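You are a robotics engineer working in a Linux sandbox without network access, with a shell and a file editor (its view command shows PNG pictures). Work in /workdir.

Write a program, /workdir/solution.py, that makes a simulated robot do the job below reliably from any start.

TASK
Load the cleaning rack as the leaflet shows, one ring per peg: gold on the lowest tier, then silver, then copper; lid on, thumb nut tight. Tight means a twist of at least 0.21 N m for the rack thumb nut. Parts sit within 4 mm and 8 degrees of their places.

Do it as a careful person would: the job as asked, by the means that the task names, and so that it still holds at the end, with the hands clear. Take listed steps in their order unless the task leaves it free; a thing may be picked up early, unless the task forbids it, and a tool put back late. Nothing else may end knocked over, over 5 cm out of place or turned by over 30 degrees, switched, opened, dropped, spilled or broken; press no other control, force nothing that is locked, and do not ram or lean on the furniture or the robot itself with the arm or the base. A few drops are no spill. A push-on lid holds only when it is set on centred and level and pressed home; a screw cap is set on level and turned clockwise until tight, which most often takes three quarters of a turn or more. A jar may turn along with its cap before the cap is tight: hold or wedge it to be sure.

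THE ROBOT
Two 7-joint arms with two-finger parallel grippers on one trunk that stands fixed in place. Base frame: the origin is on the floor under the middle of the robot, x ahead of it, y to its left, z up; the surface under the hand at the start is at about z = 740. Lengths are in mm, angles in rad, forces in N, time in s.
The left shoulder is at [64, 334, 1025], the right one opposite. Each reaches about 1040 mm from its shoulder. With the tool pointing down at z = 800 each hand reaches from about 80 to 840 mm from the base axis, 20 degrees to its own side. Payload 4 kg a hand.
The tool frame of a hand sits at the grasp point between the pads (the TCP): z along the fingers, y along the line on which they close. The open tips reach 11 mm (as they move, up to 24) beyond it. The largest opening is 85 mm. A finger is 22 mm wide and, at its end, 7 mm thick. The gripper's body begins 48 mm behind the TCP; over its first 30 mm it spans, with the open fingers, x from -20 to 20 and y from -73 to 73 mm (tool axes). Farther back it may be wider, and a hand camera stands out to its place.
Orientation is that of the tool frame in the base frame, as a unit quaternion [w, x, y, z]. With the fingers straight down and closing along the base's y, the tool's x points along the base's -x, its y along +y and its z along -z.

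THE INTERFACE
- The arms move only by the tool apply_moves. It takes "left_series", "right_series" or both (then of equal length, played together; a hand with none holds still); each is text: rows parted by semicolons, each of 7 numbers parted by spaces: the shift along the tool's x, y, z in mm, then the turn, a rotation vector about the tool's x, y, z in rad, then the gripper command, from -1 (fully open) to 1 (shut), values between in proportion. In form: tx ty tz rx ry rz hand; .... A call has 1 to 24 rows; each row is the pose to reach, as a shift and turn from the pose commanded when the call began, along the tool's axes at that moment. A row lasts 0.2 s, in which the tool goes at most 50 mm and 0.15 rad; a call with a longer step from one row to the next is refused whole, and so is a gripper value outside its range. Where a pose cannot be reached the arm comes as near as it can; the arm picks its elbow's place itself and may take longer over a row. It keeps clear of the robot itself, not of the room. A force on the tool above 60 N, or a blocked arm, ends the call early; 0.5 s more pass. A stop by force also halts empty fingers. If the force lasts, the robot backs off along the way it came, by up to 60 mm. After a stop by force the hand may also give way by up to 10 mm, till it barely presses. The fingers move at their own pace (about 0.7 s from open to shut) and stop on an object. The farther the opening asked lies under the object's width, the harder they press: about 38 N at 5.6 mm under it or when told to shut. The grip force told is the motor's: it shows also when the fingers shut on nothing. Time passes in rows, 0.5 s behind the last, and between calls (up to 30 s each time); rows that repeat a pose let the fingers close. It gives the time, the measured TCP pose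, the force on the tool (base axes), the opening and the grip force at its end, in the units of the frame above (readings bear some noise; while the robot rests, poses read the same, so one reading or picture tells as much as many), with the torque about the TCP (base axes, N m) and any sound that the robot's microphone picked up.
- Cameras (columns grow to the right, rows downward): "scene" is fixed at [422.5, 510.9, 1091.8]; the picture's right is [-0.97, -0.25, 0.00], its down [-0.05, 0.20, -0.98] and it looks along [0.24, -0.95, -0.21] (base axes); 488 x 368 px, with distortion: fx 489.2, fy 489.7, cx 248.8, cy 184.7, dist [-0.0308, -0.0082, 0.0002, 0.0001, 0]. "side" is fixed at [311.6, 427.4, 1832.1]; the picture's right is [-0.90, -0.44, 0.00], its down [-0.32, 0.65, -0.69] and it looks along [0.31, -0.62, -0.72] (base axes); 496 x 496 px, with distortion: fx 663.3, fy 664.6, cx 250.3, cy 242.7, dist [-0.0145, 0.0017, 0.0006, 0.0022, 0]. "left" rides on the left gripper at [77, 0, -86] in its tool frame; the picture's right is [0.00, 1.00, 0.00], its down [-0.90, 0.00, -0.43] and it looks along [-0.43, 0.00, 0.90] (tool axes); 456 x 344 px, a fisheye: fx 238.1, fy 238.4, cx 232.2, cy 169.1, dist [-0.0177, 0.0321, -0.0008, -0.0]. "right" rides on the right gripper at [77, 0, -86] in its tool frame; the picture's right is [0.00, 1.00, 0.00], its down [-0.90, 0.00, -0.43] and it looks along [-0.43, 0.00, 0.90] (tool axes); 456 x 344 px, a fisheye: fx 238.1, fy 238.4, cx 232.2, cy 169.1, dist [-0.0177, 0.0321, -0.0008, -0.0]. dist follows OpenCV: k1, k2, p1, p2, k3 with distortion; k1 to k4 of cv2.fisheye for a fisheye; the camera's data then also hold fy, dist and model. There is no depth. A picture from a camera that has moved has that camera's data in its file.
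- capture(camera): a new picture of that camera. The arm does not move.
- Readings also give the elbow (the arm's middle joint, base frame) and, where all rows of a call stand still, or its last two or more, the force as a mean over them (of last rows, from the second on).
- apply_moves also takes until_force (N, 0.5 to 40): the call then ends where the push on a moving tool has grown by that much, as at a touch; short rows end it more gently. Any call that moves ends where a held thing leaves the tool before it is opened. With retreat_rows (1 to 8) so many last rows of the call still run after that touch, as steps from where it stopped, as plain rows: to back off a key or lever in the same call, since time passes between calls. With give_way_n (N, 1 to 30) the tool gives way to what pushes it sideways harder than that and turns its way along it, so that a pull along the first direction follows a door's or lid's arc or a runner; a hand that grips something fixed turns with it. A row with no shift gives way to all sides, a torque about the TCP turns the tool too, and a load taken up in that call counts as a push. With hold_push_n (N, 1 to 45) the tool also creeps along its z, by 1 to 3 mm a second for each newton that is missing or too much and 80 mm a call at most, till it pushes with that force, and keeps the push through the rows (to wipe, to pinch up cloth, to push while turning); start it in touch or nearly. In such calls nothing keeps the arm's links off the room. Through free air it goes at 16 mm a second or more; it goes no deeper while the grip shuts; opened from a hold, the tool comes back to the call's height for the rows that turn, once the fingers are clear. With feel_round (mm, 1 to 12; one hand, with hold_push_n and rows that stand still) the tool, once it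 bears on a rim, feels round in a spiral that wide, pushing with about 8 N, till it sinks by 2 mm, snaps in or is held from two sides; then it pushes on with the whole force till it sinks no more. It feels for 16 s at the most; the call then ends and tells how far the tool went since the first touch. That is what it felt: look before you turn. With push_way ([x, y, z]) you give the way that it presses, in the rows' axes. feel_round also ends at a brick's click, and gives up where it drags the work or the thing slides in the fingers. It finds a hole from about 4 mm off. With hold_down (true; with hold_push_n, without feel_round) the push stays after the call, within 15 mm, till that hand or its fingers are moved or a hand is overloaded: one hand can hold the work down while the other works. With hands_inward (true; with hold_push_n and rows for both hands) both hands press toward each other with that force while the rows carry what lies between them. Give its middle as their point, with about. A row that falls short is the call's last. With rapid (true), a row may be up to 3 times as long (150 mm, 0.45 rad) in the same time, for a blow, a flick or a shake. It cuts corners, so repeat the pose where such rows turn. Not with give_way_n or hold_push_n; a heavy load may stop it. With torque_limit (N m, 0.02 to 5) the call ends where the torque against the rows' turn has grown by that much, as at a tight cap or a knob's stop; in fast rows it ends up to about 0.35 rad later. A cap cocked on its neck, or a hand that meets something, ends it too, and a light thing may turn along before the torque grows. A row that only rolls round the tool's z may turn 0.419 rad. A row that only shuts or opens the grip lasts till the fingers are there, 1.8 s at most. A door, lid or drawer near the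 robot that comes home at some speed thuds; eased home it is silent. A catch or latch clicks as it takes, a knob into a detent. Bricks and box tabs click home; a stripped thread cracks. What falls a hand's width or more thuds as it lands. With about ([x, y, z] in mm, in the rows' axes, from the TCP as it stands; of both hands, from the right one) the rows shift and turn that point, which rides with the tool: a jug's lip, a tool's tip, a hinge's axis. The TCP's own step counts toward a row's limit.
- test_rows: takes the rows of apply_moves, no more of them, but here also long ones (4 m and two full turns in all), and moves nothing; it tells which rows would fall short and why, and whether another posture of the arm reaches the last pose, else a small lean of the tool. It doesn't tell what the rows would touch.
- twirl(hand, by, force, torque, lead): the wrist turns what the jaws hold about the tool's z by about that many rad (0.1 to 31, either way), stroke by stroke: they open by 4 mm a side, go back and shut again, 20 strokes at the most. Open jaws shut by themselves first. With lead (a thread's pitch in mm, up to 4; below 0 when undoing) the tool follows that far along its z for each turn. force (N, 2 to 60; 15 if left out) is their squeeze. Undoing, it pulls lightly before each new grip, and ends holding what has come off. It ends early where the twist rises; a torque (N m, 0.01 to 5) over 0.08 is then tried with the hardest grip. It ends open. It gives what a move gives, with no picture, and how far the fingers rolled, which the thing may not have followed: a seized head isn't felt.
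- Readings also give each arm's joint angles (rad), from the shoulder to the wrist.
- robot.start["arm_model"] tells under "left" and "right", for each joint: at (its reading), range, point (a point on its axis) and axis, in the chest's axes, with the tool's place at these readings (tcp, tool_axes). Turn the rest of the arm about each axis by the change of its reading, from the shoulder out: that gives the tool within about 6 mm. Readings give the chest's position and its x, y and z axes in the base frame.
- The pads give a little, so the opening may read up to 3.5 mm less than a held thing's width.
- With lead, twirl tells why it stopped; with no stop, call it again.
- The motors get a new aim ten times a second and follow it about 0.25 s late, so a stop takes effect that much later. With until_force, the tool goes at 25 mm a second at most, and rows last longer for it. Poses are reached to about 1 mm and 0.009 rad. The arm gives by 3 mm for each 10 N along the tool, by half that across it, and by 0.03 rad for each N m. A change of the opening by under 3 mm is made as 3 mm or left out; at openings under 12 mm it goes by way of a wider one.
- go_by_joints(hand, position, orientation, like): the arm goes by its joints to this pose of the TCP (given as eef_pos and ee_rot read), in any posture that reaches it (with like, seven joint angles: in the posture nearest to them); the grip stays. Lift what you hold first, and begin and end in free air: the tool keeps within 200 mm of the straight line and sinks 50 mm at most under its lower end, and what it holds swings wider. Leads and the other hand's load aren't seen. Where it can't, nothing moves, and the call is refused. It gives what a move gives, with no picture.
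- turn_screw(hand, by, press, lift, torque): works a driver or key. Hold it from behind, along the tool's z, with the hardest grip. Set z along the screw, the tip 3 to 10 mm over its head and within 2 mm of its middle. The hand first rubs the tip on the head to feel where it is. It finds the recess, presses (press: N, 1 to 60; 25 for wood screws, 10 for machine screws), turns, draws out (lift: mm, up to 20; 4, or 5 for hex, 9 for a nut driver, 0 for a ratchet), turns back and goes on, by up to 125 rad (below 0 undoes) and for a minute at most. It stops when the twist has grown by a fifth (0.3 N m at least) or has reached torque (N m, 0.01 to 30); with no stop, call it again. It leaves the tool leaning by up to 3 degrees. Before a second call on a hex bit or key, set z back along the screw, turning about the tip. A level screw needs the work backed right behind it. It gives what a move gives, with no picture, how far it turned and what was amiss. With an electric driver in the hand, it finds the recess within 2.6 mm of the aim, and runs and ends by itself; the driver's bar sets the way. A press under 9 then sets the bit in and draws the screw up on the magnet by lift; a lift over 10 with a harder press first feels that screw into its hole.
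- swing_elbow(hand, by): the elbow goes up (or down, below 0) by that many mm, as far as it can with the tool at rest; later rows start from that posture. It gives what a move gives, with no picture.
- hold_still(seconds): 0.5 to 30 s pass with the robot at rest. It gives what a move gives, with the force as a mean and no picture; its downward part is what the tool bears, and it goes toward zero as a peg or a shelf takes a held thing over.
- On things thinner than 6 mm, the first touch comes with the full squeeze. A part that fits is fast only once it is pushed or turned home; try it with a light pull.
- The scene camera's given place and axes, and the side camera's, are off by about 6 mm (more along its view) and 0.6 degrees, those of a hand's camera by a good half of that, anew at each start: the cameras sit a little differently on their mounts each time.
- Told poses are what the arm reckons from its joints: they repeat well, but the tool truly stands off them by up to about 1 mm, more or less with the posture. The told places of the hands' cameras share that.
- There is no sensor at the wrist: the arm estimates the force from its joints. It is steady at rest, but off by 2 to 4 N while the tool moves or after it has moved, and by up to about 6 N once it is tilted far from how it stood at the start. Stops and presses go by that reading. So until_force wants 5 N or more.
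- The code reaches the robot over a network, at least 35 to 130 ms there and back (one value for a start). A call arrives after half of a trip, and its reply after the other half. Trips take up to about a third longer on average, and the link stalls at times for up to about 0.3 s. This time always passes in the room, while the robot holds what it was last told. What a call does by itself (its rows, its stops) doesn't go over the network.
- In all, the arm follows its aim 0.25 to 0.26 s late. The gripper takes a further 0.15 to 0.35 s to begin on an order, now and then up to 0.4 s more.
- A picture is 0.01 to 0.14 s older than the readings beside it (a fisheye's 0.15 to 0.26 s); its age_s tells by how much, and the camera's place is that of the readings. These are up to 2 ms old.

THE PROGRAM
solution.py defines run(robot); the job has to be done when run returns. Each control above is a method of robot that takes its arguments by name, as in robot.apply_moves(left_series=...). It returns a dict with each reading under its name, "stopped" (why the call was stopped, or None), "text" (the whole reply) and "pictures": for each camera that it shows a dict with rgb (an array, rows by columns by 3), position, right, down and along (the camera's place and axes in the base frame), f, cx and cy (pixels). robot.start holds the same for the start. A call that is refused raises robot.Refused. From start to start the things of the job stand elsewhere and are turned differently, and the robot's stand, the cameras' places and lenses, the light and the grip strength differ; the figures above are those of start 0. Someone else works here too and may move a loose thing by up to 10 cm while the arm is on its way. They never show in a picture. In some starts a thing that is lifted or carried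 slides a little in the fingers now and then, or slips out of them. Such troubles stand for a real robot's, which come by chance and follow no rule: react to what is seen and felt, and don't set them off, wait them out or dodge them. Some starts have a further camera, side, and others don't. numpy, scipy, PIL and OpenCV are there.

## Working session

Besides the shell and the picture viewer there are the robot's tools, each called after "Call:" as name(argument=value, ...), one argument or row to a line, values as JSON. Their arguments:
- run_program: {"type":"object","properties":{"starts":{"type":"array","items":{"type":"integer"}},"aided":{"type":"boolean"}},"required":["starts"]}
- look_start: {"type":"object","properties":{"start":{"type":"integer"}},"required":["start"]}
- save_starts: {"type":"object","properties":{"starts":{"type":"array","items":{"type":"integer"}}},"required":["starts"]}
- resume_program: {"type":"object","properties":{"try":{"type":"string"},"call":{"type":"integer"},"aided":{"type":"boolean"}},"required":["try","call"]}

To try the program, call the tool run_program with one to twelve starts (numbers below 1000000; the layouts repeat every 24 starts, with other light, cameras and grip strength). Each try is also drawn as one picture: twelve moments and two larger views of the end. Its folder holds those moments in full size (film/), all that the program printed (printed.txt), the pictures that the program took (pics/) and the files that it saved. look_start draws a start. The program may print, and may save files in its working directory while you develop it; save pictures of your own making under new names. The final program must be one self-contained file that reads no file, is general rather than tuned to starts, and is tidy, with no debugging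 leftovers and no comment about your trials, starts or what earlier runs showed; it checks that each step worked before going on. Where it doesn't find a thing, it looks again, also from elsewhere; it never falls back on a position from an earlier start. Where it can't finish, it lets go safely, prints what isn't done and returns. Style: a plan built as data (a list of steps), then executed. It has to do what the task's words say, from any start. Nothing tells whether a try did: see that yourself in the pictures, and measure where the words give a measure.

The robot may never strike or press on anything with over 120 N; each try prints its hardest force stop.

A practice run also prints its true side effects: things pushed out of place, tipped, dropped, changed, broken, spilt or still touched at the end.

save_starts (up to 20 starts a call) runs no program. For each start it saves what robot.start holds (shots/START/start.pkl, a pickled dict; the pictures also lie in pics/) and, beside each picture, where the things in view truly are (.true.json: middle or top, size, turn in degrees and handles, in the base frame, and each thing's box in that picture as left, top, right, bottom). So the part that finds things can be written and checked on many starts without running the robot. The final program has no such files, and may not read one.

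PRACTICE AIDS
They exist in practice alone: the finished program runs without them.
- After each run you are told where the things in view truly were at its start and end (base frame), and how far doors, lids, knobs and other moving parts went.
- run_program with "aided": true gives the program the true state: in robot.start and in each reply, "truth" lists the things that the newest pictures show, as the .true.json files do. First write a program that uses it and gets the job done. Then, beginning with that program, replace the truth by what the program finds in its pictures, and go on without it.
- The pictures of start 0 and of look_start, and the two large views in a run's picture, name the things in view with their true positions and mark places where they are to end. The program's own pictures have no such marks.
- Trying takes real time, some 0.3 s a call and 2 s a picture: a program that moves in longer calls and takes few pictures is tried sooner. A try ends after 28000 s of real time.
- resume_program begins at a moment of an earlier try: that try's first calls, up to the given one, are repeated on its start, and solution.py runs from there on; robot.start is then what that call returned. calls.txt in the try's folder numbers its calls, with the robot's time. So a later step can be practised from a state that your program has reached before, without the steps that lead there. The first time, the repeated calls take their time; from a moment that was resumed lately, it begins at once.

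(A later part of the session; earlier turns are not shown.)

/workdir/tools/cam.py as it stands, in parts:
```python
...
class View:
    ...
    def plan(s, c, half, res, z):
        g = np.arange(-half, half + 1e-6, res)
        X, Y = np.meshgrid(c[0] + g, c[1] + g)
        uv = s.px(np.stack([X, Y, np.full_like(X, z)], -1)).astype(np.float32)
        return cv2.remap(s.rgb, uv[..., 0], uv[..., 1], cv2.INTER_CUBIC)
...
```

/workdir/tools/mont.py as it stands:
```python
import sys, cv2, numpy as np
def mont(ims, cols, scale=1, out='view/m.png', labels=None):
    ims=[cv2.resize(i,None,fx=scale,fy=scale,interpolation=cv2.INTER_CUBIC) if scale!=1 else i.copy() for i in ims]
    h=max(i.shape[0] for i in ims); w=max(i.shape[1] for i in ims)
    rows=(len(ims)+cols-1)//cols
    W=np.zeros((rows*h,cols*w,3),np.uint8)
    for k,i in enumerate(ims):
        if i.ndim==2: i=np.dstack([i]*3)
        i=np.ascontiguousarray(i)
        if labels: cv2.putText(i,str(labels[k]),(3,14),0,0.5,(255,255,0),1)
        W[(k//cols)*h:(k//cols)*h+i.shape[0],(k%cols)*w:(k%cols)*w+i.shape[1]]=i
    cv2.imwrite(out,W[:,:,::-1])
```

View /workdir/view/m.png

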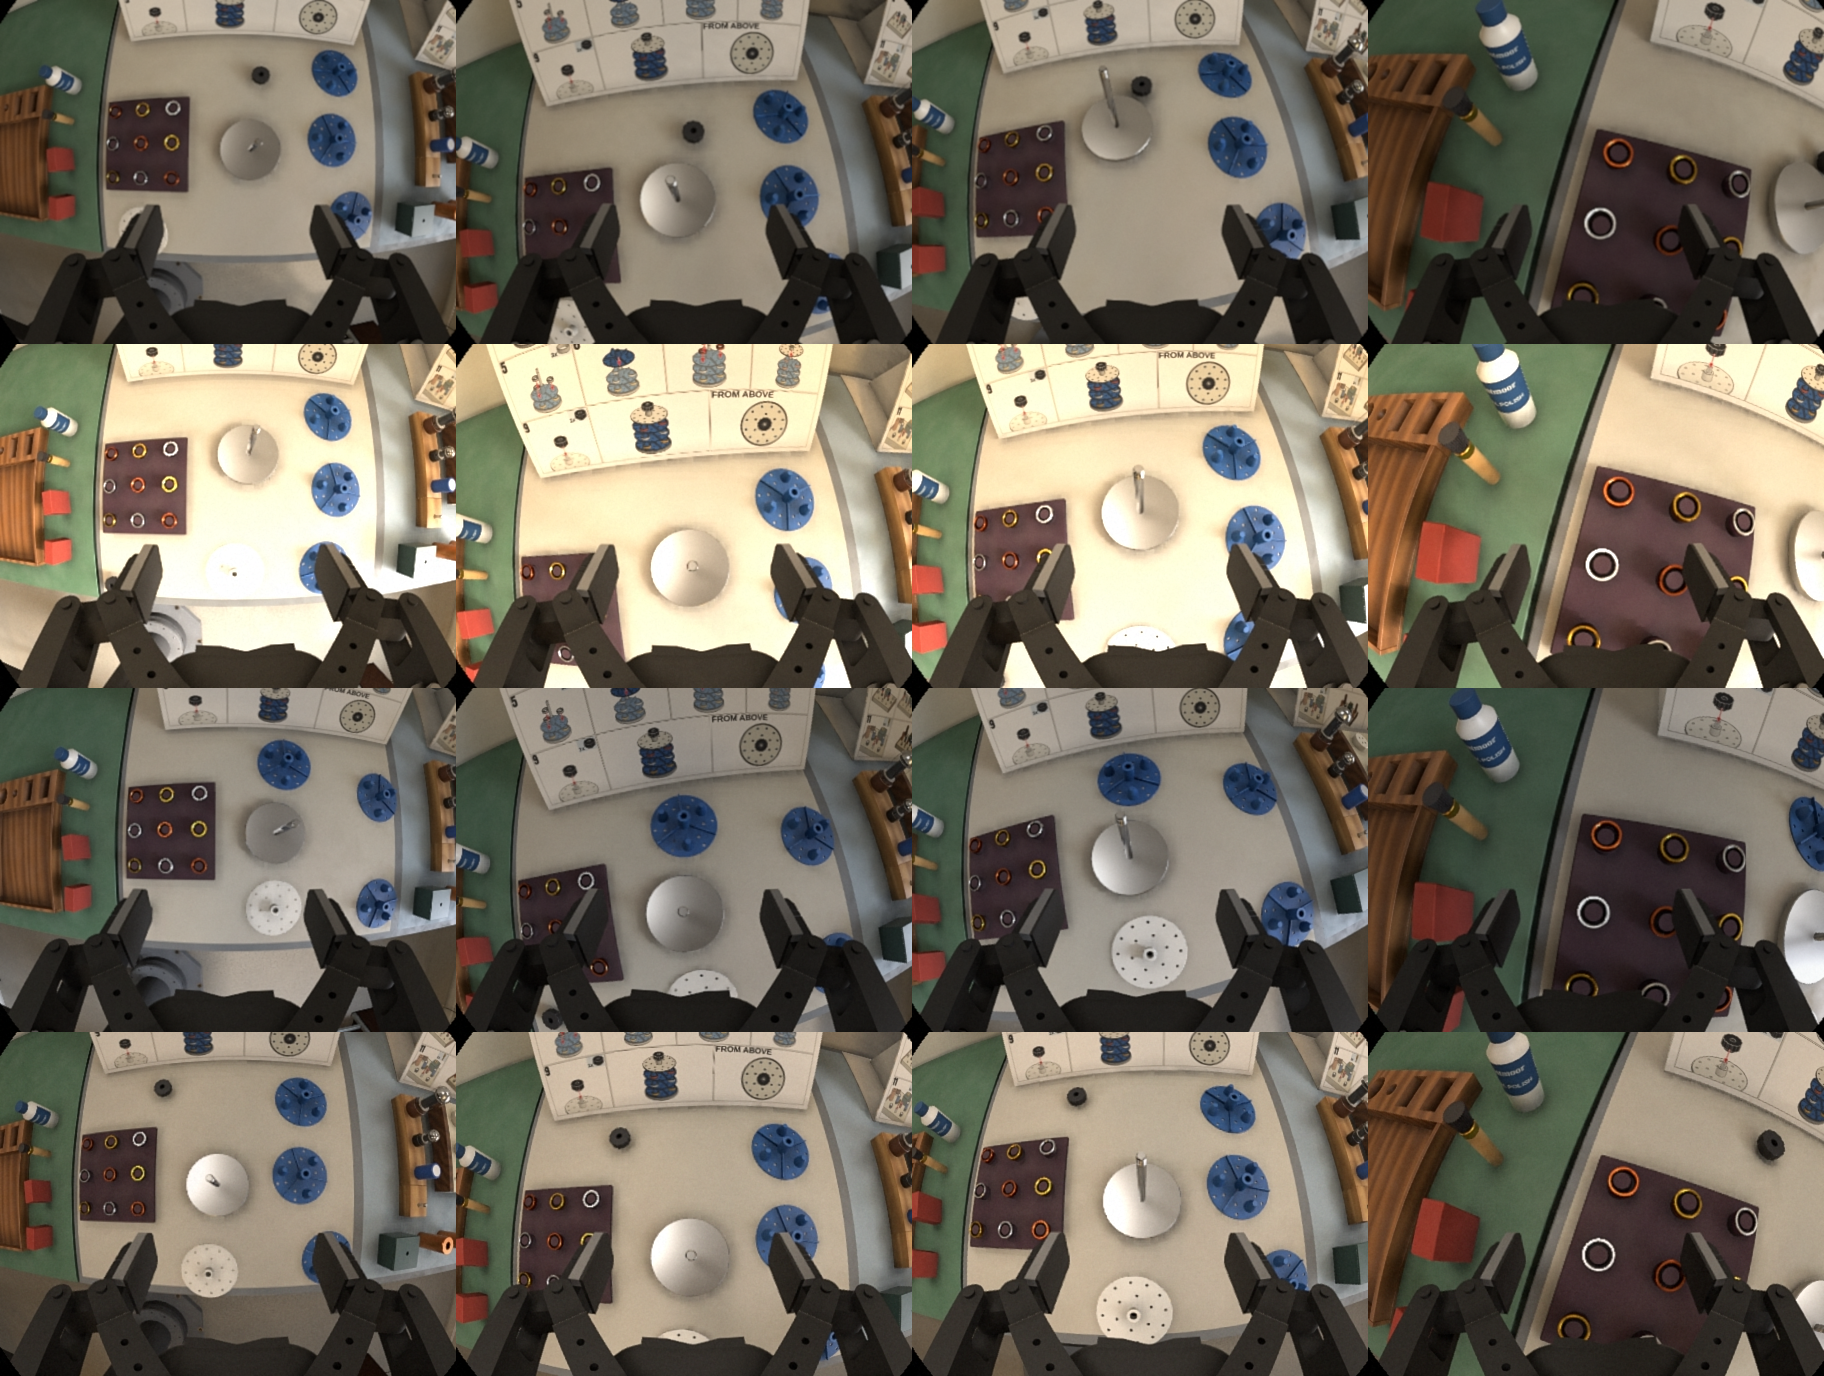

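```bash
cd /workdir; cat > /tmp/a.py <<'E'
import pickle,sys,glob; sys.path.insert(0,'tools')
from mont import *; from cam import *
ims=[];lab=[]
for d in ['runs/008_start15','runs/008_start5','runs/008_start13']:
    L=pickle.load(open(d+'/log.pkl','rb'))
    def tr(l,n):
        t=[t for t in l['truth'] if n in t['name']]
        return t[0]['centre'] if t else None
    for tag,n,z,half,k in (('survey','lid',743,55,1),('lid','lid',743,55,0),('lidlow','lid',743,55,0),('stand','stand',752,55,0),('stand','stand',752,55,2),('nutlow','nut',758,25,0)):
        c=[l for l in L if l['tag']==tag]
        if len(c)<=k or tr(c[k],n) is None: ims.append(np.zeros((300,300,3),np.uint8)); lab.append(''); continue
        l=c[k]; ims.append(View(l['pic']).plan(tr(l,n),half,half/150,z)); lab.append(tag)
mont(ims,6,1,labels=lab)
E
python3 /tmp/a.py
```

```text
(no output)
```

View /workdir/view/m.png

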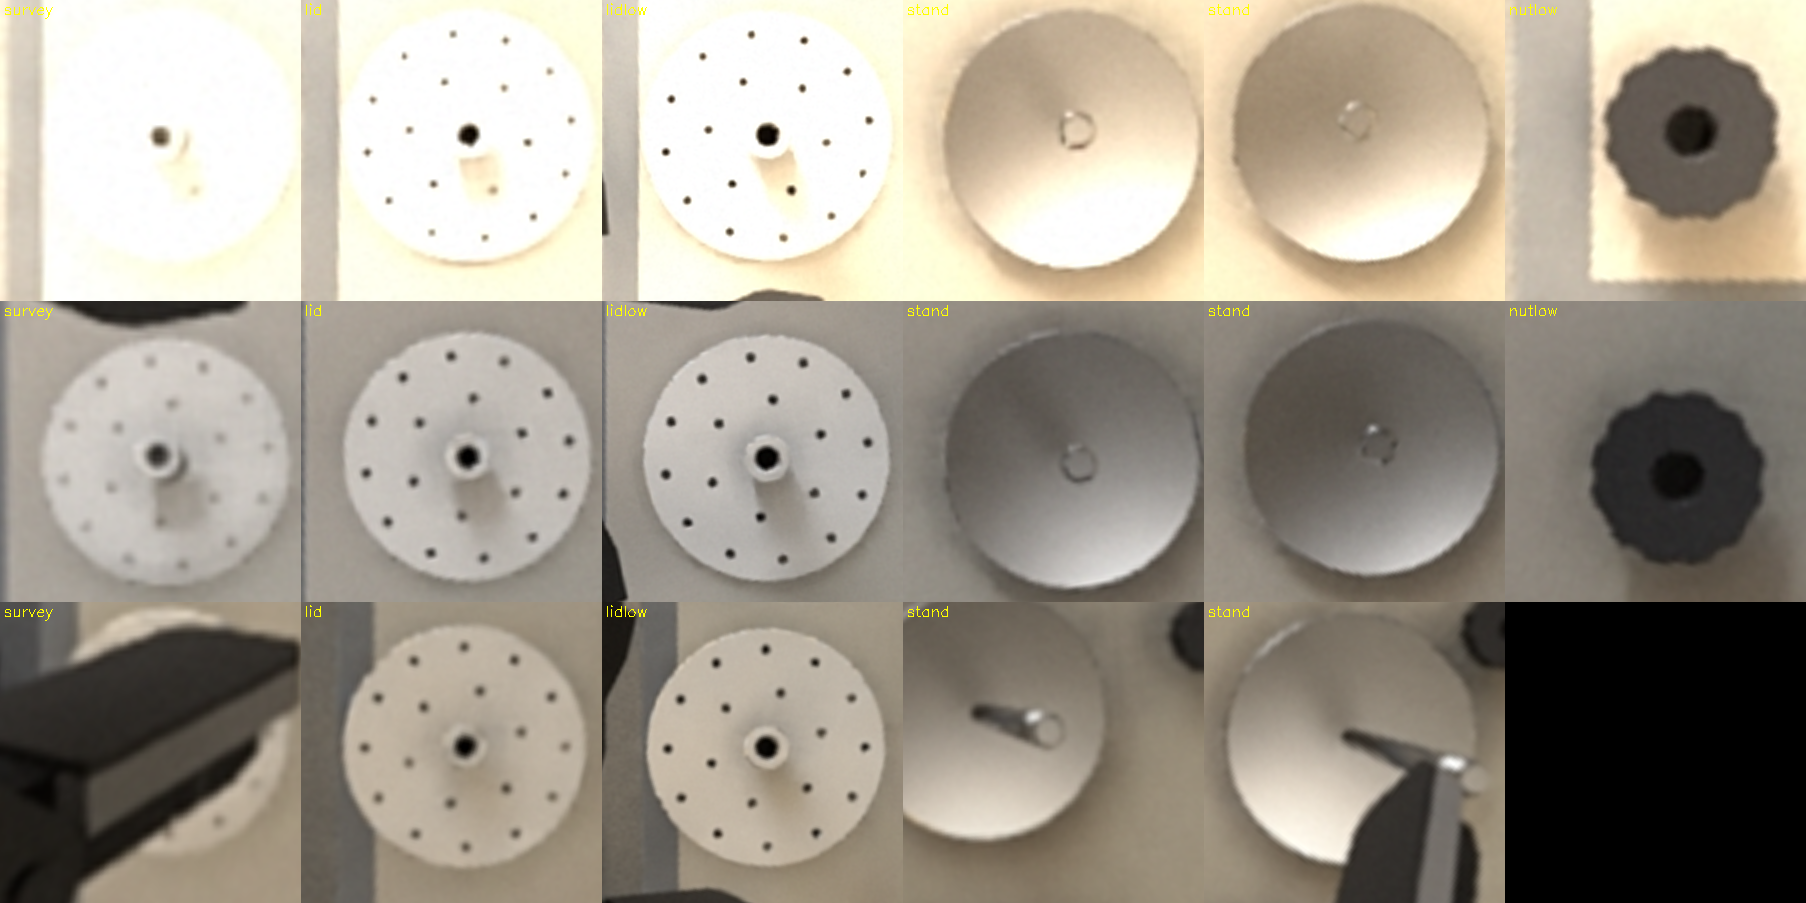

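```bash
cd /workdir; mkdir -p src; cat > src/a_head.py <<'E'
import numpy as np
import cv2
from scipy.optimize import least_squares
from scipy.spatial.transform import Rotation

TABLE = 740.0
TIER_RADIUS, TIER_HEIGHT, PLATE = 45.5, 31.0, 3.0
HUB_RADIUS, BORE_RADIUS = 8.0, 4.15
PEG_ORBIT, PEG_HEIGHT = 30.0, 22.5
LID_HEIGHT = 17.0
BASE_RADIUS, BASE_HEIGHT, ROD_RADIUS, ROD_HEIGHT = 48.0, 12.0, 3.5, 134.0
NUT_RADIUS, NUT_HEIGHT, NUT_BORE = 14.6, 18.0, 3.9
RING_RADIUS, RING_BORE, RING_HEIGHT = 11.0, 8.9, 8.0
PAD_HEIGHT, POST_HEIGHT = 8.0, 16.0
TIER_HOLES = [(r, s * a + 120 * k) for r, a in ((27.0, 38.0), (40.0, 32.0)) for s in (-1, 1) for k in range(3)]
LID_HOLES = [(22.0, 60 * k) for k in range(6)] + [(38.0, 15 + 30 * k) for k in range(12)]
CAMERA = np.array([77.0, 0.0, -86.0])
UP = np.array([0.0, 0.0, 1.0])


def turn(vector):
    return Rotation.from_rotvec(vector).as_matrix()


def turn_between(a, b):
    """Rotation vector, in a's axes, that takes attitude a to attitude b."""
    return Rotation.from_matrix(a.T @ b).as_rotvec()


def attitude(heading, lean):
    """Fingers lean from straight down toward the heading, with the camera on top (degrees)."""
    return turn(np.radians(heading) * UP) @ turn([0, -np.radians(lean), 0]) @ np.diag([1.0, -1.0, -1.0])


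def spoke(degrees):
    a = np.radians(degrees)
    return np.stack([np.cos(a), np.sin(a), np.zeros_like(a)], -1)


def bearing(vector):
    return np.degrees(np.arctan2(vector[1], vector[0]))


def wrap(angle, period=360.0):
    return (angle + period / 2) % period - period / 2


def at(point, z):
    return np.array([point[0], point[1], z], float)


def apart(a, b):
    return float(np.hypot(a[0] - b[0], a[1] - b[1]))


def tip_reach(opening):
    """How far the fingertips stand beyond the TCP."""
    return np.sqrt(57.15 ** 2 - (opening / 2 - 5) ** 2) - 32.6
E
cat > src/b_view.py <<'E'


class View:
    """A picture of the hand's fisheye camera, with its mount error taken out."""

    def __init__(self, picture, opening, mount):
        self.rgb = picture['rgb'].astype(np.float32)
        self.blue = self.rgb[..., 2] - self.rgb[..., 0]
        self.grey = self.rgb.mean(2)
        self.focal = np.array([picture['f'], picture.get('fy', picture['f'])])
        self.middle = np.array([picture['cx'], picture['cy']])
        self.dist = np.r_[picture['dist'][3::-1], 1.0]
        self.told_place = np.array(picture['position'], float)
        u, _, vt = np.linalg.svd(np.array([picture[k] for k in ('right', 'down', 'along')]).T)
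        self.told_axes = u @ vt
        self.remount(mount)
        self.clear = self._unhidden(opening)

    def remount(self, mount):
        self.place = self.told_place + self.told_axes @ mount[:3]
        self.axes = self.told_axes @ turn(mount[3:])
        return self

    def pixel(self, points):
        q = (np.asarray(points, float) - self.place) @ self.axes
        side = np.hypot(q[..., 0], q[..., 1]) + 1e-9
        angle = np.arctan2(side, q[..., 2])
        return q[..., :2] * (angle * np.polyval(self.dist, angle ** 2) / side)[..., None] * self.focal + self.middle

    def _unhidden(self, opening):
        """Mask of the pixels that neither the gripper nor the lens rim covers."""
        tool = self.told_axes @ np.array([[0, 1, 0], [-0.902, 0, -0.431], [-0.431, 0, 0.902]])
        tcp = self.told_place - tool @ CAMERA
        half, tip = opening / 2, tip_reach(opening)
        hulls = [[(x, y, z) for x in (-20, 20) for y in (-30, 0, 30) for z in (-52, -100)]]
        for s in (-1, 1):
            hulls.append([(x, s * y, z) for x in (-11, 11) for y, z in
                          ((half, tip), (half + 8, tip), (half, tip - 40), (half + 15, tip - 40))])
            hulls.append([(x, s * y, z) for x in (-20, 20) for y, z in
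                          ((half + 1, tip - 37), (half + 32, tip - 42), (6, -70), (70, -70), (half + 40, -55))])
        hidden = np.zeros(self.grey.shape, np.uint8)
        for hull in hulls:
            cv2.fillConvexPoly(hidden, cv2.convexHull(self.pixel(tcp + np.array(hull) @ tool.T).astype(np.int32)), 1)
        rows, columns = np.indices(hidden.shape)
        hidden[np.hypot(columns - self.middle[0], rows - self.middle[1]) > 1.02 * self.focal[0]] = 1
        return 1.0 - cv2.dilate(hidden, np.ones((5, 5), np.uint8)).astype(np.float32)

    def sample(self, image, points):
        """Values of the image at a 2D array of points, and which of them are in sight."""
        uv = self.pixel(points).astype(np.float32)
        return (cv2.remap(image, uv, None, cv2.INTER_CUBIC, borderMode=cv2.BORDER_REPLICATE),
                cv2.remap(self.clear, uv, None, cv2.INTER_LINEAR) > 0.99)

    def grain(self, point):
        """Size of a pixel at that point."""
        return np.linalg.norm(point - self.place) / self.focal[0]

    def slide(self, point, z):
        """The point at height z on the line of sight through the given point."""
        return self.place + (point - self.place) * (z - self.place[2]) / (point[2] - self.place[2])


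def level_grid(centre, half, step):
    line = np.arange(-half, half + step / 2, step)
    x, y = np.meshgrid(line, line)
    return np.asarray(centre) + np.stack([x, y, np.zeros_like(x)], -1)


def find_circles(view, image, centre, reach, radii, count=1):
    """Level circles near the centre, best first, as (middle, share of the outline that is an edge)."""
    step = min(0.8 * view.grain(centre), max(radii) / 8)
    grid = level_grid(centre, reach + max(radii) + 3 * step, step)
    plan, seen = view.sample(image, grid)
    plan = cv2.GaussianBlur(plan, (0, 0), 0.8)
    gx, gy = (np.atleast_3d(cv2.Sobel(plan, -1, *way, scale=1 / 8)) for way in ((1, 0), (0, 1)))
    seen = cv2.erode(seen.astype(np.float32), np.ones((3, 3)))
    weight = seen / ((gx * gx + gy * gy).mean(2) + 1.5 ** 2)
    offsets = level_grid(np.zeros(3), (int(max(radii) / step) + 2) * step, step)
    distance, angle = np.hypot(offsets[..., 0], offsets[..., 1]), np.arctan2(offsets[..., 1], offsets[..., 0])
    band = sum(np.exp(-((distance - r) / step) ** 2) / r for r in radii).astype(np.float32)
    band /= band.sum()

    def gather(field, kernel):
        return cv2.filter2D(field, -1, kernel.astype(np.float32), borderType=cv2.BORDER_CONSTANT)

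    score = (gather((gx * gx - gy * gy).mean(2) * weight, band * np.cos(2 * angle))
             + gather((2 * gx * gy).mean(2) * weight, band * np.sin(2 * angle))) / np.maximum(gather(seen, band), 0.6)
    score[np.hypot(grid[..., 0] - centre[0], grid[..., 1] - centre[1]) > reach] = -1
    found = []
    for _ in range(count):
        best = np.unravel_index(score.argmax(), score.shape)
        found.append((grid[best], float(score[best])))
        cv2.circle(score, best[::-1], int(1.5 * max(radii) / step), -1, -1)
    return found


def fit_circle(view, image, centre, radii, reach=2.0):
    """Refines a level circle; gives its middle, how much larger it is, and the share of the outline that fits."""
    grain = view.grain(centre)
    ways = spoke(np.arange(0.0, 360.0, 4.0))
    terms = np.c_[ways[:, :2], np.ones(len(ways))]
    grown = 0.0
    for window in (max(reach, 2 * grain), 2 * grain, 1.5 * grain):
        offsets = np.linspace(-window, window, 33)
        strength, seen = 0.0, True
        for radius in radii:
            points = centre + (radius + grown + offsets)[None, :, None] * ways[:, None]
            (outer, a), (inner, b) = (view.sample(image, points + s * grain * ways[:, None]) for s in (0.6, -0.6))
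            strength = strength + np.linalg.norm(np.atleast_3d(outer - inner), axis=2)
            seen = seen & (a & b).all(1)
        peak = strength.argmax(1)
        good = seen & (peak > 0) & (peak < len(offsets) - 1) & (strength.max(1) > 4)
        if good.sum() < 12:
            return centre, grown, 0.0
        trust = good * np.sqrt(np.minimum(strength.max(1) / np.median(strength.max(1)[good]), 1.5))
        miss = offsets[peak]
        for scale in (4.0, 2.0, 1.0, 0.7, 0.5, 0.5):
            w = trust / np.sqrt(1 + (miss / (scale * grain)) ** 4)
            shift = np.linalg.lstsq(np.r_[terms * w[:, None], 0.1 * np.eye(3)], np.r_[offsets[peak] * w, 0, 0, 0], None)[0]
            miss = offsets[peak] - terms @ shift
        centre, grown = centre + at(shift, 0), grown + shift[2]
    return centre, grown, float((good & (np.abs(miss) < 0.6 * grain)).sum() / max(seen.sum(), 0.5 * len(ways)))


def match_holes(view, image, centre, holes, period):
    """Turn (degrees) at which the drain holes fit best, and how clearly they show there."""
    angles = np.arange(0.0, period, 0.5)
    spots = np.stack([centre + r * spoke(angles + a) for r, a in holes], 1)
    around = 2.0 + 1.2 * view.grain(centre)
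    value, seen = view.sample(image, spots)
    rim = np.stack([view.sample(image, spots + around * spoke(a))[0] for a in range(0, 360, 45)])
    dip = np.sort(rim, 0)[1] - value
    score = (np.clip(dip / (np.abs(dip) + 8), 0, 1) * seen).sum(1) / np.maximum(seen.sum(1), len(holes) / 2)
    best = angles[score.argmax()]
    near = np.maximum(score - 0.6 * score.max(), 0) * (np.abs(wrap(angles - best, period)) < 5)
    return best + (near @ wrap(angles - best, period)) / (near.sum() + 1e-9), float(score.max())


def tint(view, centre, inner, outer):
    """Median colour of a level band round the centre, or None if it is hidden."""
    values, seen = view.sample(view.rgb, centre + np.linspace(inner, outer, 6)[:, None, None] * spoke(np.arange(0, 360, 6.0)))
    return np.median(values[seen], 0) if seen.mean() > 0.25 else None
E
cat > /tmp/a.py <<'E'
import pickle,sys,glob,time; sys.path.insert(0,'tools')
from mont import *
exec(open('src/a_head.py').read()+open('src/b_view.py').read())
np.set_printoptions(precision=2,suppress=True,linewidth=170)
L=pickle.load(open('runs/005_start0/log.pkl','rb')); m=np.load('/tmp/mount0.npy')
# tier hole pattern
from scipy import ndimage as ni
for k in (10,15,16):
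    v=View(L[k][1],85,m); c,s=find_circles(v,v.blue,np.array([579,-580,741.5]),10,[45.5])[0]; c,g,q=fit_circle(v,v.blue,c,[45.5]); print(c,g,q,s)
    G=level_grid(c,44,0.2); im,_=v.sample(v.blue,G); bh=cv2.morphologyEx(im,cv2.MORPH_BLACKHAT,cv2.getStructuringElement(cv2.MORPH_ELLIPSE,(31,31)))
    lab,n=ni.label(bh>35); o=[]
    for i in range(n):
        y,x=ni.center_of_mass(bh*(lab==i+1)); p=np.array([x,y])*0.2-44
        if 20<np.hypot(*p)<42.5: o.append((round(np.hypot(*p),1),round(wrap(bearing(p)-181,120),1)))
    print(np.array(sorted(o)).T)
    print(match_holes(v,v.blue,c,TIER_HOLES,120))
    print('bore',fit_circle(v,v.rgb,at(c,771),[4.15]),'hub',fit_circle(v,v.rgb,at(c,771),[8.0]))
    for a in (181,61,-59):
        print(' peg',[ (np.hypot(*(r[0]-c)[:2]),bearing(r[0]-c),r[1],r[2]) for r in [fit_circle(v,v.rgb,at(c+30*spoke(a),762.5),[3.5],1.5)]][0])
ims=[]
for l,w in ((L[39],85.2),(L[41],25.6),(L[43],14.8),(L[45],0)):
    v=View(l[1],w,m); im=v.rgb.copy(); im[...,0]+=70*(1-v.clear); ims.append(np.clip(im,0,255).astype(np.uint8))
mont(ims,4)
E
python3 /tmp/a.py
```

```text
[ 579.5  -580.54  741.5 ] 0.5192548698467153 0.9777777777777777 0.9673279523849487
[[ 27.1  27.2  27.2  27.3  37.4  40.1  40.2  40.2  40.3  40.4  40.5]
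 [ 38.9 -37.4 -36.9 -37.2  -5.7  32.7 -31.8  32.8 -31.2  32.7 -31.1]]
(np.float64(61.79860797045687), 0.7919396559397379)
bore (array([ 579.44, -580.93,  771.  ]), np.float64(-0.02993049471091775), 0.9888888888888889) hub (array([ 579.34, -580.81,  771.  ]), np.float64(0.08104425519989189), 0.9222222222222223)
 peg (np.float64(30.86099306402692), np.float64(-178.28840295059052), np.float64(-0.048592150890723544), 0.8777777777777778)
 peg (np.float64(30.86331337306366), np.float64(61.70540138335399), np.float64(0.05620452772940186), 0.9222222222222223)
 peg (np.float64(30.92366959575446), np.float64(-58.216939404585524), np.float64(-0.0393578163075359), 0.7111111111111111)
[ 579.52 -581.3   741.5 ] 0.52876172607281 0.8777777777777778 0.919103741645813
[[ 26.8  27.1  40.   40.1  40.4  40.5]
 [ 38.9 -37.1  32.7 -31.1 -31.6  32.8]]
(np.float64(61.658912240078386), 0.7327252229054769)
bore (array([ 579.1 , -581.12,  771.  ]), np.float64(-0.09032755641135784), 0.9888888888888889) hub (array([ 579.11, -581.14,  771.  ]), np.float64(-0.06975699413824253), 0.9333333333333333)
 peg (np.float64(31.333137109093474), np.float64(-179.3062682586768), np.float64(0.035802737380671135), 0.7111111111111111)
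 peg (np.float64(31.200925724779975), np.float64(63.25051140480386), np.float64(-0.06763743847226175), 1.0)
 peg (np.float64(29.916396438774903), np.float64(-58.06381583945357), np.float64(-0.09861314418707173), 0.9111111111111111)
[ 580.04 -581.1   741.5 ] 0.28902809607067415 0.9888888888888889 0.9754860401153564
[[ 26.9  27.   39.9  40.   40.   40.3]
 [ 38.8 -36.8  32.9 -31.3 -31.   32.9]]
(np.float64(61.928973883703776), 0.7415132522583008)
bore (array([ 579.76, -581.22,  771.  ]), np.float64(-0.2544029595003658), 1.0) hub (array([ 579.63, -581.06,  771.  ]), np.float64(0.018380547444415345), 0.9222222222222223)
 peg (np.float64(31.132970845374302), np.float64(-179.2124416059523), np.float64(-0.05436209054316067), 0.8333333333333334)
 peg (np.float64(31.110650848621177), np.float64(62.40321887706771), np.float64(-0.03581540534317205), 0.8777777777777778)
 peg (np.float64(30.805645001721942), np.float64(-59.964938853021614), np.float64(0.5362003469443035), 0.6444444444444445)
```

View /workdir/view/m.png

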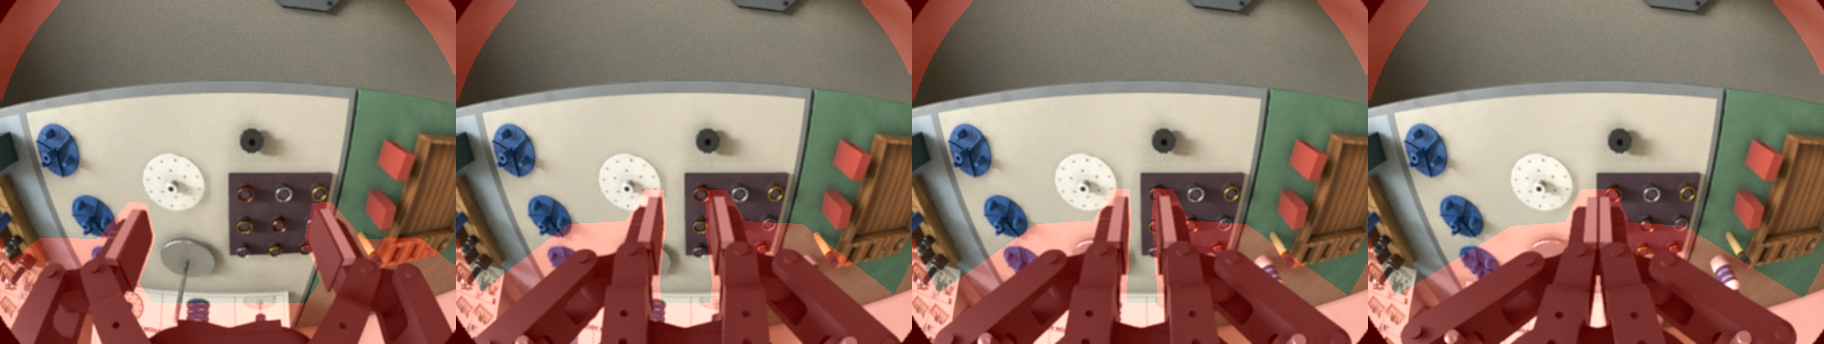

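```bash
cd /workdir; sed -i 's/TIER_RADIUS, TIER_HEIGHT, PLATE = 45.5/TIER_RADIUS, TIER_HEIGHT, PLATE = 45.8/; s/PEG_ORBIT, PEG_HEIGHT = 30.0/PEG_ORBIT, PEG_HEIGHT = 31.0/' src/a_head.py
python3 - <<'E'
s=open('/workdir/src/b_view.py').read()
s=s.replace("((half + 1, tip - 37), (half + 32, tip - 42), (6, -70), (70, -70), (half + 40, -55))])","((half + 1, tip - 40), (half + 25, tip - 43), (6, -70), (62, -70))])")
s=s.replace("(x, s * y, z) for x in (-20, 20) for y, z in\n","(x, s * y, z) for x in (-19, 19) for y, z in\n")
s=s.replace("> 1.02 * self.focal[0]","> 1.08 * self.focal[0]")
open('/workdir/src/b_view.py','w').write(s)
E
cat > tools/ex4_lib.py <<'E'

import pickle, sys
np.set_printoptions(precision=2, suppress=True, linewidth=200)
SHOULDER = np.array([62., -334, 1025])
def radial(p): return bearing(np.array(p) - SHOULDER)
class Arm:
    def __init__(s, robot, side='right'):
        s.robot, s.side = robot, side
        s.grip = -1.0; s.log = []; s.mount = np.zeros(6)
        s.take(robot.start); s.truth = robot.start.get('truth')
    def take(s, r):
        s.last = r
        s.p = np.array(r[s.side + '_eef_pos'], float)
        w, x, y, z = r[s.side + '_ee_rot']
        s.R = Rotation.from_quat([x, y, z, w]).as_matrix()
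        s.f = np.array(r[s.side + '_contact_force'], float)
        s.m = np.array(r[s.side + '_moment'], float)
        s.w = r[s.side + '_gripper_width']; s.q = np.array(r[s.side + '_joint angles'])
        return r
    def rows(s, p, R, grip, step=40, turn=0.13, hold=0):
        d = s.R.T @ (np.asarray(p, float) - s.p); w = turn_between(s.R, R)
        n = max(1, int(np.ceil(max(np.linalg.norm(d) / step, np.linalg.norm(w) / turn))))
        return [np.r_[d * k / n, w * k / n, grip] for k in list(range(1, n + 1)) + [n] * hold]
    def send(s, rows, **kw):
        txt = '; '.join(' '.join('%.4f' % v for v in r) for r in rows)
        return s.take(s.robot.apply_moves(**{s.side + '_series': txt}, **kw))
    def go(s, p=None, R=None, opening=None, step=40, hold=0, tag=None, **kw):
        p = s.p if p is None else p; R = s.R if R is None else R
        if opening is not None: s.grip = 1 - 2 * opening / 85
        t = s.last['clock']
        while True:
            rows = s.rows(p, R, s.grip, step, hold=hold)
            r = s.send(rows[:24], **kw)
            if len(rows) <= 24 or r['stopped']: break
        if tag: s.say(tag, 'dt %.1f n %d err' % (r['clock'] - t, len(rows)), s.p - p, np.degrees(turn_between(R, s.R)))
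        return r
    def say(s, tag, *a):
        r = s.last
        extra = [l for l in r['text'].split('\n') if not l.startswith(('left', 'right_', 'chest', 'clock', 'right joints', 'truth'))]
        print('%-8s' % tag, *a, 'p', s.p, 'f', s.f, 'w', s.w, r['right_gripper_force'], r['stopped'] or '', extra or '')
    def look(s, tag=''):
        r = s.robot.capture(camera=s.side)
        pic = r['pictures'][s.side]; s.truth = r.get('truth')
        s.log.append(dict(tag=tag, pic=pic, p=s.p.copy(), R=s.R.copy(), w=s.w, truth=s.truth, mount=s.mount.copy())); s.save()
        return View(pic, s.w, s.mount)
    def cam_to(s, C, heading, lean, **kw):
        R = attitude(heading, lean)
        return s.go(np.array(C, float) - R @ CAMERA, R, **kw)
    def save(s): pickle.dump(s.log, open('log.pkl', 'wb'))
    def flip(s):
        s.go([520, -420, 1000], attitude(-90, 0)); s.go([520, -420, 1000], attitude(0, 0))
    def get(s, name, near=None):
        T = [t for t in s.truth if name in t['name']]
        if near is not None: T.sort(key=lambda t: apart(t['centre'], near))
        return np.array(T[0]['centre']), T[0]
    def tell(s, name, near=None):
        t = s.get(name, near)[1]; print('    truth', t['name'], t['centre'], 'yaw', t['yaw'], 'tilt', t['tilt'], t['foot_top_z'])

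def measure(v, image, guess, radii, reach=12):
    c, s = find_circles(v, image, guess, reach, radii)[0]
    return (*fit_circle(v, image, c, radii), s)

def calibrate(A, c):
    obs = []
    for dh, lean, dist in ((0, 40, 300), (0, 40, 180), (60, 40, 180), (-60, 40, 180), (0, 15, 200)):
        A.cam_to(at(c, 740 + dist), radial(c) + dh, lean, hold=2); v = A.look('cal')
        p = measure(v, v.blue, at(c, 741.5), [TIER_RADIUS], 20)[0]
        a, q = match_holes(v, v.blue, p, TIER_HOLES, 120)
        obs.append((v, v.pixel(p), p))
    def res(x):
        return np.concatenate([(v.remount(x[:6]).pixel(at(x[6:8], 741.5)) - uv) * v.grain(p) / 0.3 for v, uv, p in obs] + [x[:3] / 2.5, x[3:6] / 0.005])
    r = least_squares(res, np.r_[np.zeros(6), c[:2]], x_scale=[1, 1, 1, .01, .01, .01, 1, 1])
    A.mount = r.x[:6]; print('mount', r.x[:3], np.degrees(r.x[3:6]), r.x[6:], r.fun[:10] * 0.3)
def corner(opening): return np.array([-11.0, 0, tip_reach(opening)])
E
cat > tools/ex4.py <<'E'

def run(robot):
    A = Arm(robot); A.flip()
    A.cam_to([660, -400, 1110], 0, 25, hold=2); A.look('survey')
    tier = A.get('tier', [500, -500])[0]; st = A.get('stand')[0]
    calibrate(A, tier)
    # fingertip height
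    spot = np.array([640., -480, 740])
    for lean, w in ((40, 22), (0, 22), (40, 40)):
        R = attitude(0, lean)
        A.go(spot + [0, 0, 60] - R @ corner(w), R, w); A.go(spot + [0, 0, 6] - R @ corner(w), R, w, hold=2, tag='above')
        A.go(spot + [0, 0, -5] - R @ corner(w), R, step=1, until_force=5, tag='touch'); print('   corner', A.p + A.R @ corner(A.w))
        A.go(A.p + [0, 0, 60])
    # small corrections
    for d in ([0.3, 0, 0], [0.3, 0, 0], [0, 0.5, 0], [0, -0.5, 0], [0, 0, 1], [0, 0, -0.3], [0, 0, 0], [0, 0, 0]):
        A.go(A.p + d, hold=1, tag='small%s' % d)
    A.go(at(A.p, 930), opening=85)
    h = radial(st); R = attitude(h, 40)
    for z in (1060, 1030):
        A.cam_to(at(st, z), h, 40, hold=2); v = A.look('stand')
        rod = measure(v, v.rgb, at(st, 751.5), [BASE_RADIUS]); print('stand', rod, 'tip', measure(v, v.rgb, at(rod[0], 873.5), [3.2], 3)); rod = rod[0]
    A.cam_to(at(tier, 1030), radial(tier), 40)
    A.cam_to(at(tier, 930), radial(tier), 40, hold=2); v = A.look('tier')
    c = measure(v, v.blue, at(tier, 741.5), [TIER_RADIUS]); print('tier', c, match_holes(v, v.blue, c[0], TIER_HOLES, 120)); c = c[0]
    Rp = attitude(radial(tier), 40)
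    A.go(at(c, 790) - Rp @ corner(16), Rp, 30, hold=3)
    A.go(at(c, 754) - Rp @ corner(16), Rp, step=12, hold=1, tag='down')
    A.go(opening=0, hold=4, tag='shut'); held = A.R.T @ (at(c, 740) - A.p); A.look('gripped'); A.tell('tier', c)
    A.go(A.p + [0, 0, 150], hold=1, tag='lift')
    def inhand(tag):
        v = A.look(tag); g = A.p + A.R @ held
        rim = measure(v, v.blue, g + 1.5 * UP, [TIER_RADIUS], 5); bore = measure(v, v.rgb, g + 31 * UP, [BORE_RADIUS], 5)
        print('inhand', A.R.T @ (rim[0] - 1.5 * UP - A.p), held, rim[1:], 'bore-rim', bore[0] - rim[0], bore[1:]); A.tell('tier', g)
        return v, rim[0]
    inhand('lifted')
    A.go(at(rod, 890) - 150 * spoke(h) - R @ held, R, hold=2, tag='back'); v, _ = inhand('back'); print('stand', measure(v, v.rgb, at(st, 751), [BASE_RADIUS]))
    A.go(at(rod, 880) - R @ held, R, hold=2, tag='over'); v, rim = inhand('over')
    A.go(A.p + at(rod - rim, -2), R, hold=2, tag='fix'); v, rim = inhand('over2'); print('off', rim - rod)
    A.go(A.p + at(rod - rim, -16), R, step=1, until_force=6, tag='enter'); inhand('in')
    if not A.last['stopped']:
        A.go(A.p + [0, 0, -55], R, step=5, until_force=8, tag='slide')
        A.go(A.p + [0, 0, -58], R, step=4, until_force=6, tag='seat'); inhand('seated')
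        A.go(opening=30, hold=3, tag='open'); A.go(A.p - 50 * A.R[:, 2], tag='leave')
        A.go(at(A.p, 930), opening=85)
        for z in (1030, 1000):
            A.cam_to(at(st, z) - (30 * spoke(h) if z < 1020 else 0), h, 40, hold=2); v = A.look('rack'); A.tell('tier', st); A.tell('stand')
            c = measure(v, v.blue, at(st, 753.5), [TIER_RADIUS]); print('tier', c, match_holes(v, v.blue, c[0], TIER_HOLES, 120), 'tip', measure(v, v.blue, at(c[0], 873), [3.5], 3))
E
cat src/a_head.py src/b_view.py tools/ex4_lib.py tools/ex4.py > solution.py
```

```text
(no output)
```

Call:
run_program(
  starts=[3],
  aided=true,
)

```text
start 3: the program ran to its end; ended at 93 s after 66 calls; force stops 0; side effects: none; picture: runs/009_start3/film.png
truly, at the start (base frame, mm): cleaning rack stand middle [714.0, -352.0, 807.0], turned -75.0 degrees; peg tier middle [567.0, -548.0, 756.0], turned 100.0 degrees; plain gold ring middle [640.0, -128.0, 760.0], turned -90.0 degrees; plain gold ring middle [695.0, -232.0, 760.0], turned -90.0 degrees; plain gold ring middle [750.0, -180.0, 760.0], turned -90.0 degrees; peg tier middle [705.0, -495.0, 756.0], turned -65.0 degrees; plain silver ring middle [640.0, -180.0, 760.0], turned -90.0 degrees; plain silver ring middle [695.0, -128.0, 760.0], turned -90.0 degrees; plain silver ring middle [750.0, -232.0, 760.0], turned -90.0 degrees; peg tier middle [820.0, -495.0, 756.0], turned -40.0 degrees; plain copper ring middle [640.0, -232.0, 760.0], turned -90.0 degrees; plain copper ring middle [695.0, -180.0, 760.0], turned -90.0 degrees; plain copper ring middle [750.0, -128.0, 760.0], turned -90.0 degrees; rack lid middle [585.0, -341.0, 749.0], turned -96.0 degrees; rack thumb nut middle [575.0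, -237.0, 749.0], turned -109.0 degrees; transformer cover middle [565.0, -670.0, 766.0], turned -90.0 degrees
truly, at the end (base frame, mm): cleaning rack stand middle [782.0, -387.0, 807.0], turned -76.0 degrees; peg tier middle [724.0, -351.0, 764.0], turned 120.0 degrees; plain gold ring middle [640.0, -128.0, 760.0], turned -90.0 degrees; plain gold ring middle [695.0, -232.0, 760.0], turned -90.0 degrees; plain gold ring middle [750.0, -180.0, 760.0], turned -90.0 degrees; peg tier middle [705.0, -496.0, 756.0], turned -65.0 degrees; plain silver ring middle [640.0, -180.0, 760.0], turned -90.0 degrees; plain silver ring middle [695.0, -128.0, 760.0], turned -90.0 degrees; plain silver ring middle [750.0, -232.0, 760.0], turned -90.0 degrees; peg tier middle [820.0, -495.0, 756.0], turned -40.0 degrees; plain copper ring middle [640.0, -232.0, 760.0], turned -90.0 degrees; plain copper ring middle [695.0, -180.0, 760.0], turned -90.0 degrees; plain copper ring middle [750.0, -128.0, 760.0], turned -90.0 degrees; rack lid middle [585.0, -341.0, 749.0], turned -96.0 degrees; rack thumb nut middle [575.0, -237.0, 749.0], turned -109.0 degrees; rack leaflet middle [989.0, -345.0, 873.0], turned -90.0 degrees
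122.0 tilt 0 [879.0, 911.0]
fix      dt 1.4 n 3 err [-0.23 -0.57  0.7 ] [0.08 0.24 0.03] p [ 717.3 -351.7  917.4] f [1.6 0.6 1.6] w 16.4 21.0  
inhand [-19.25  -0.03  35.53] [-19.9    0.8   34.98] (np.float64(0.06760513117982361), 0.9607843137254902, 0.9305415153503418) bore-rim [-0.95 -0.67 29.5 ] (np.float64(-0.4816953144558758), 0.9777777777777777, 0.9802596569061279)
    truth peg tier [724.0, -352.0, 893.0] yaw 122.0 tilt 0 [877.0, 909.0]
off [  0.65  -0.29 127.84]
enter    dt 4.1 n 17 err [-0.35  0.71 -0.6 ] [ 0.18 -0.23  0.07] p [ 716.3 -350.7  900.8] f [-0.6  0.6  2.9] w 16.4 20.8  
inhand [-19.66   0.02  35.18] [-19.9    0.8   34.98] (np.float64(-0.007990502969327837), 0.9215686274509803, 0.9279880523681641) bore-rim [-0.58 -0.8  29.5 ] (np.float64(-0.5136713905777905), 1.0, 0.9728177785873413)
    truth peg tier [723.0, -351.0, 877.0] yaw 122.0 tilt 0 [861.0, 892.0]
slide    dt 3.0 n 11 err [ 0.1 -0.4 -0.5] [ 0.12  0.13 -0.07] p [ 716.4 -351.1  845.3] f [0.8 0.7 2.3] w 16.4 21.2  
seat     dt 3.6 n 15 err [1.  0.3 3.9] [ 0.01  0.6  -0.11] p [ 717.4 -350.8  791.2] f [-1.   0.6  5.3] w 16.4 20.4  
inhand [-19.25  -0.01  35.54] [-19.9    0.8   34.98] (np.float64(0.08208115353003714), 0.9607843137254902, 0.9294194579124451) bore-rim [-1.08 -0.66 29.5 ] (np.float64(-0.864373609192457), 1.0, 0.8635900020599365)
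    truth peg tier [725.0, -351.0, 767.0] yaw 122.0 tilt 1 [751.0, 784.0]
open     dt 2.4 n 4 err [0. 0. 0.] [0. 0. 0.] p [ 717.4 -350.8  791.2] f [0.1 0.4 1.5] w 30.0 0.1  
leave    dt 1.0 n 2 err [-0.67 -0.19 -3.26] [ 0.06 -0.36  0.14] p [ 684.2 -350.1  825.9] f [ 0.8 -0.4  2. ] w 30.0 0.0  
    truth peg tier [724.0, -351.0, 764.0] yaw 120.0 tilt 11 [737.0, 791.0]
    truth cleaning rack stand [782.0, -387.0, 807.0] yaw -76.0 tilt 0 [740.0, 874.0]
tier (array([ 727.67, -352.52,  753.5 ]), np.float64(-0.8858088440500064), 0.8777777777777778, 0.920440137386322) (np.float64(30.892518555584523), 0.4799276987711589) tip (array([ 730.34, -351.63,  873.  ]), np.float64(2.2696550959493873), 0.23333333333333334, 0.06741998344659805)
    truth peg tier [724.0, -351.0, 764.0] yaw 120.0 tilt 11 [737.0, 791.0]
    truth cleaning rack stand [782.0, -387.0, 807.0] yaw -76.0 tilt 0 [740.0, 874.0]
tier (array([ 727.42, -352.66,  753.5 ]), np.float64(-0.32628517502357357), 0.9111111111111111, 0.9330796003341675) (np.float64(31.43046086237765), 0.46101872126261395) tip (array([ 726.28, -355.52,  873.  ]), np.float64(1.192548219513955), 0.3, 0.3137025237083435)
```

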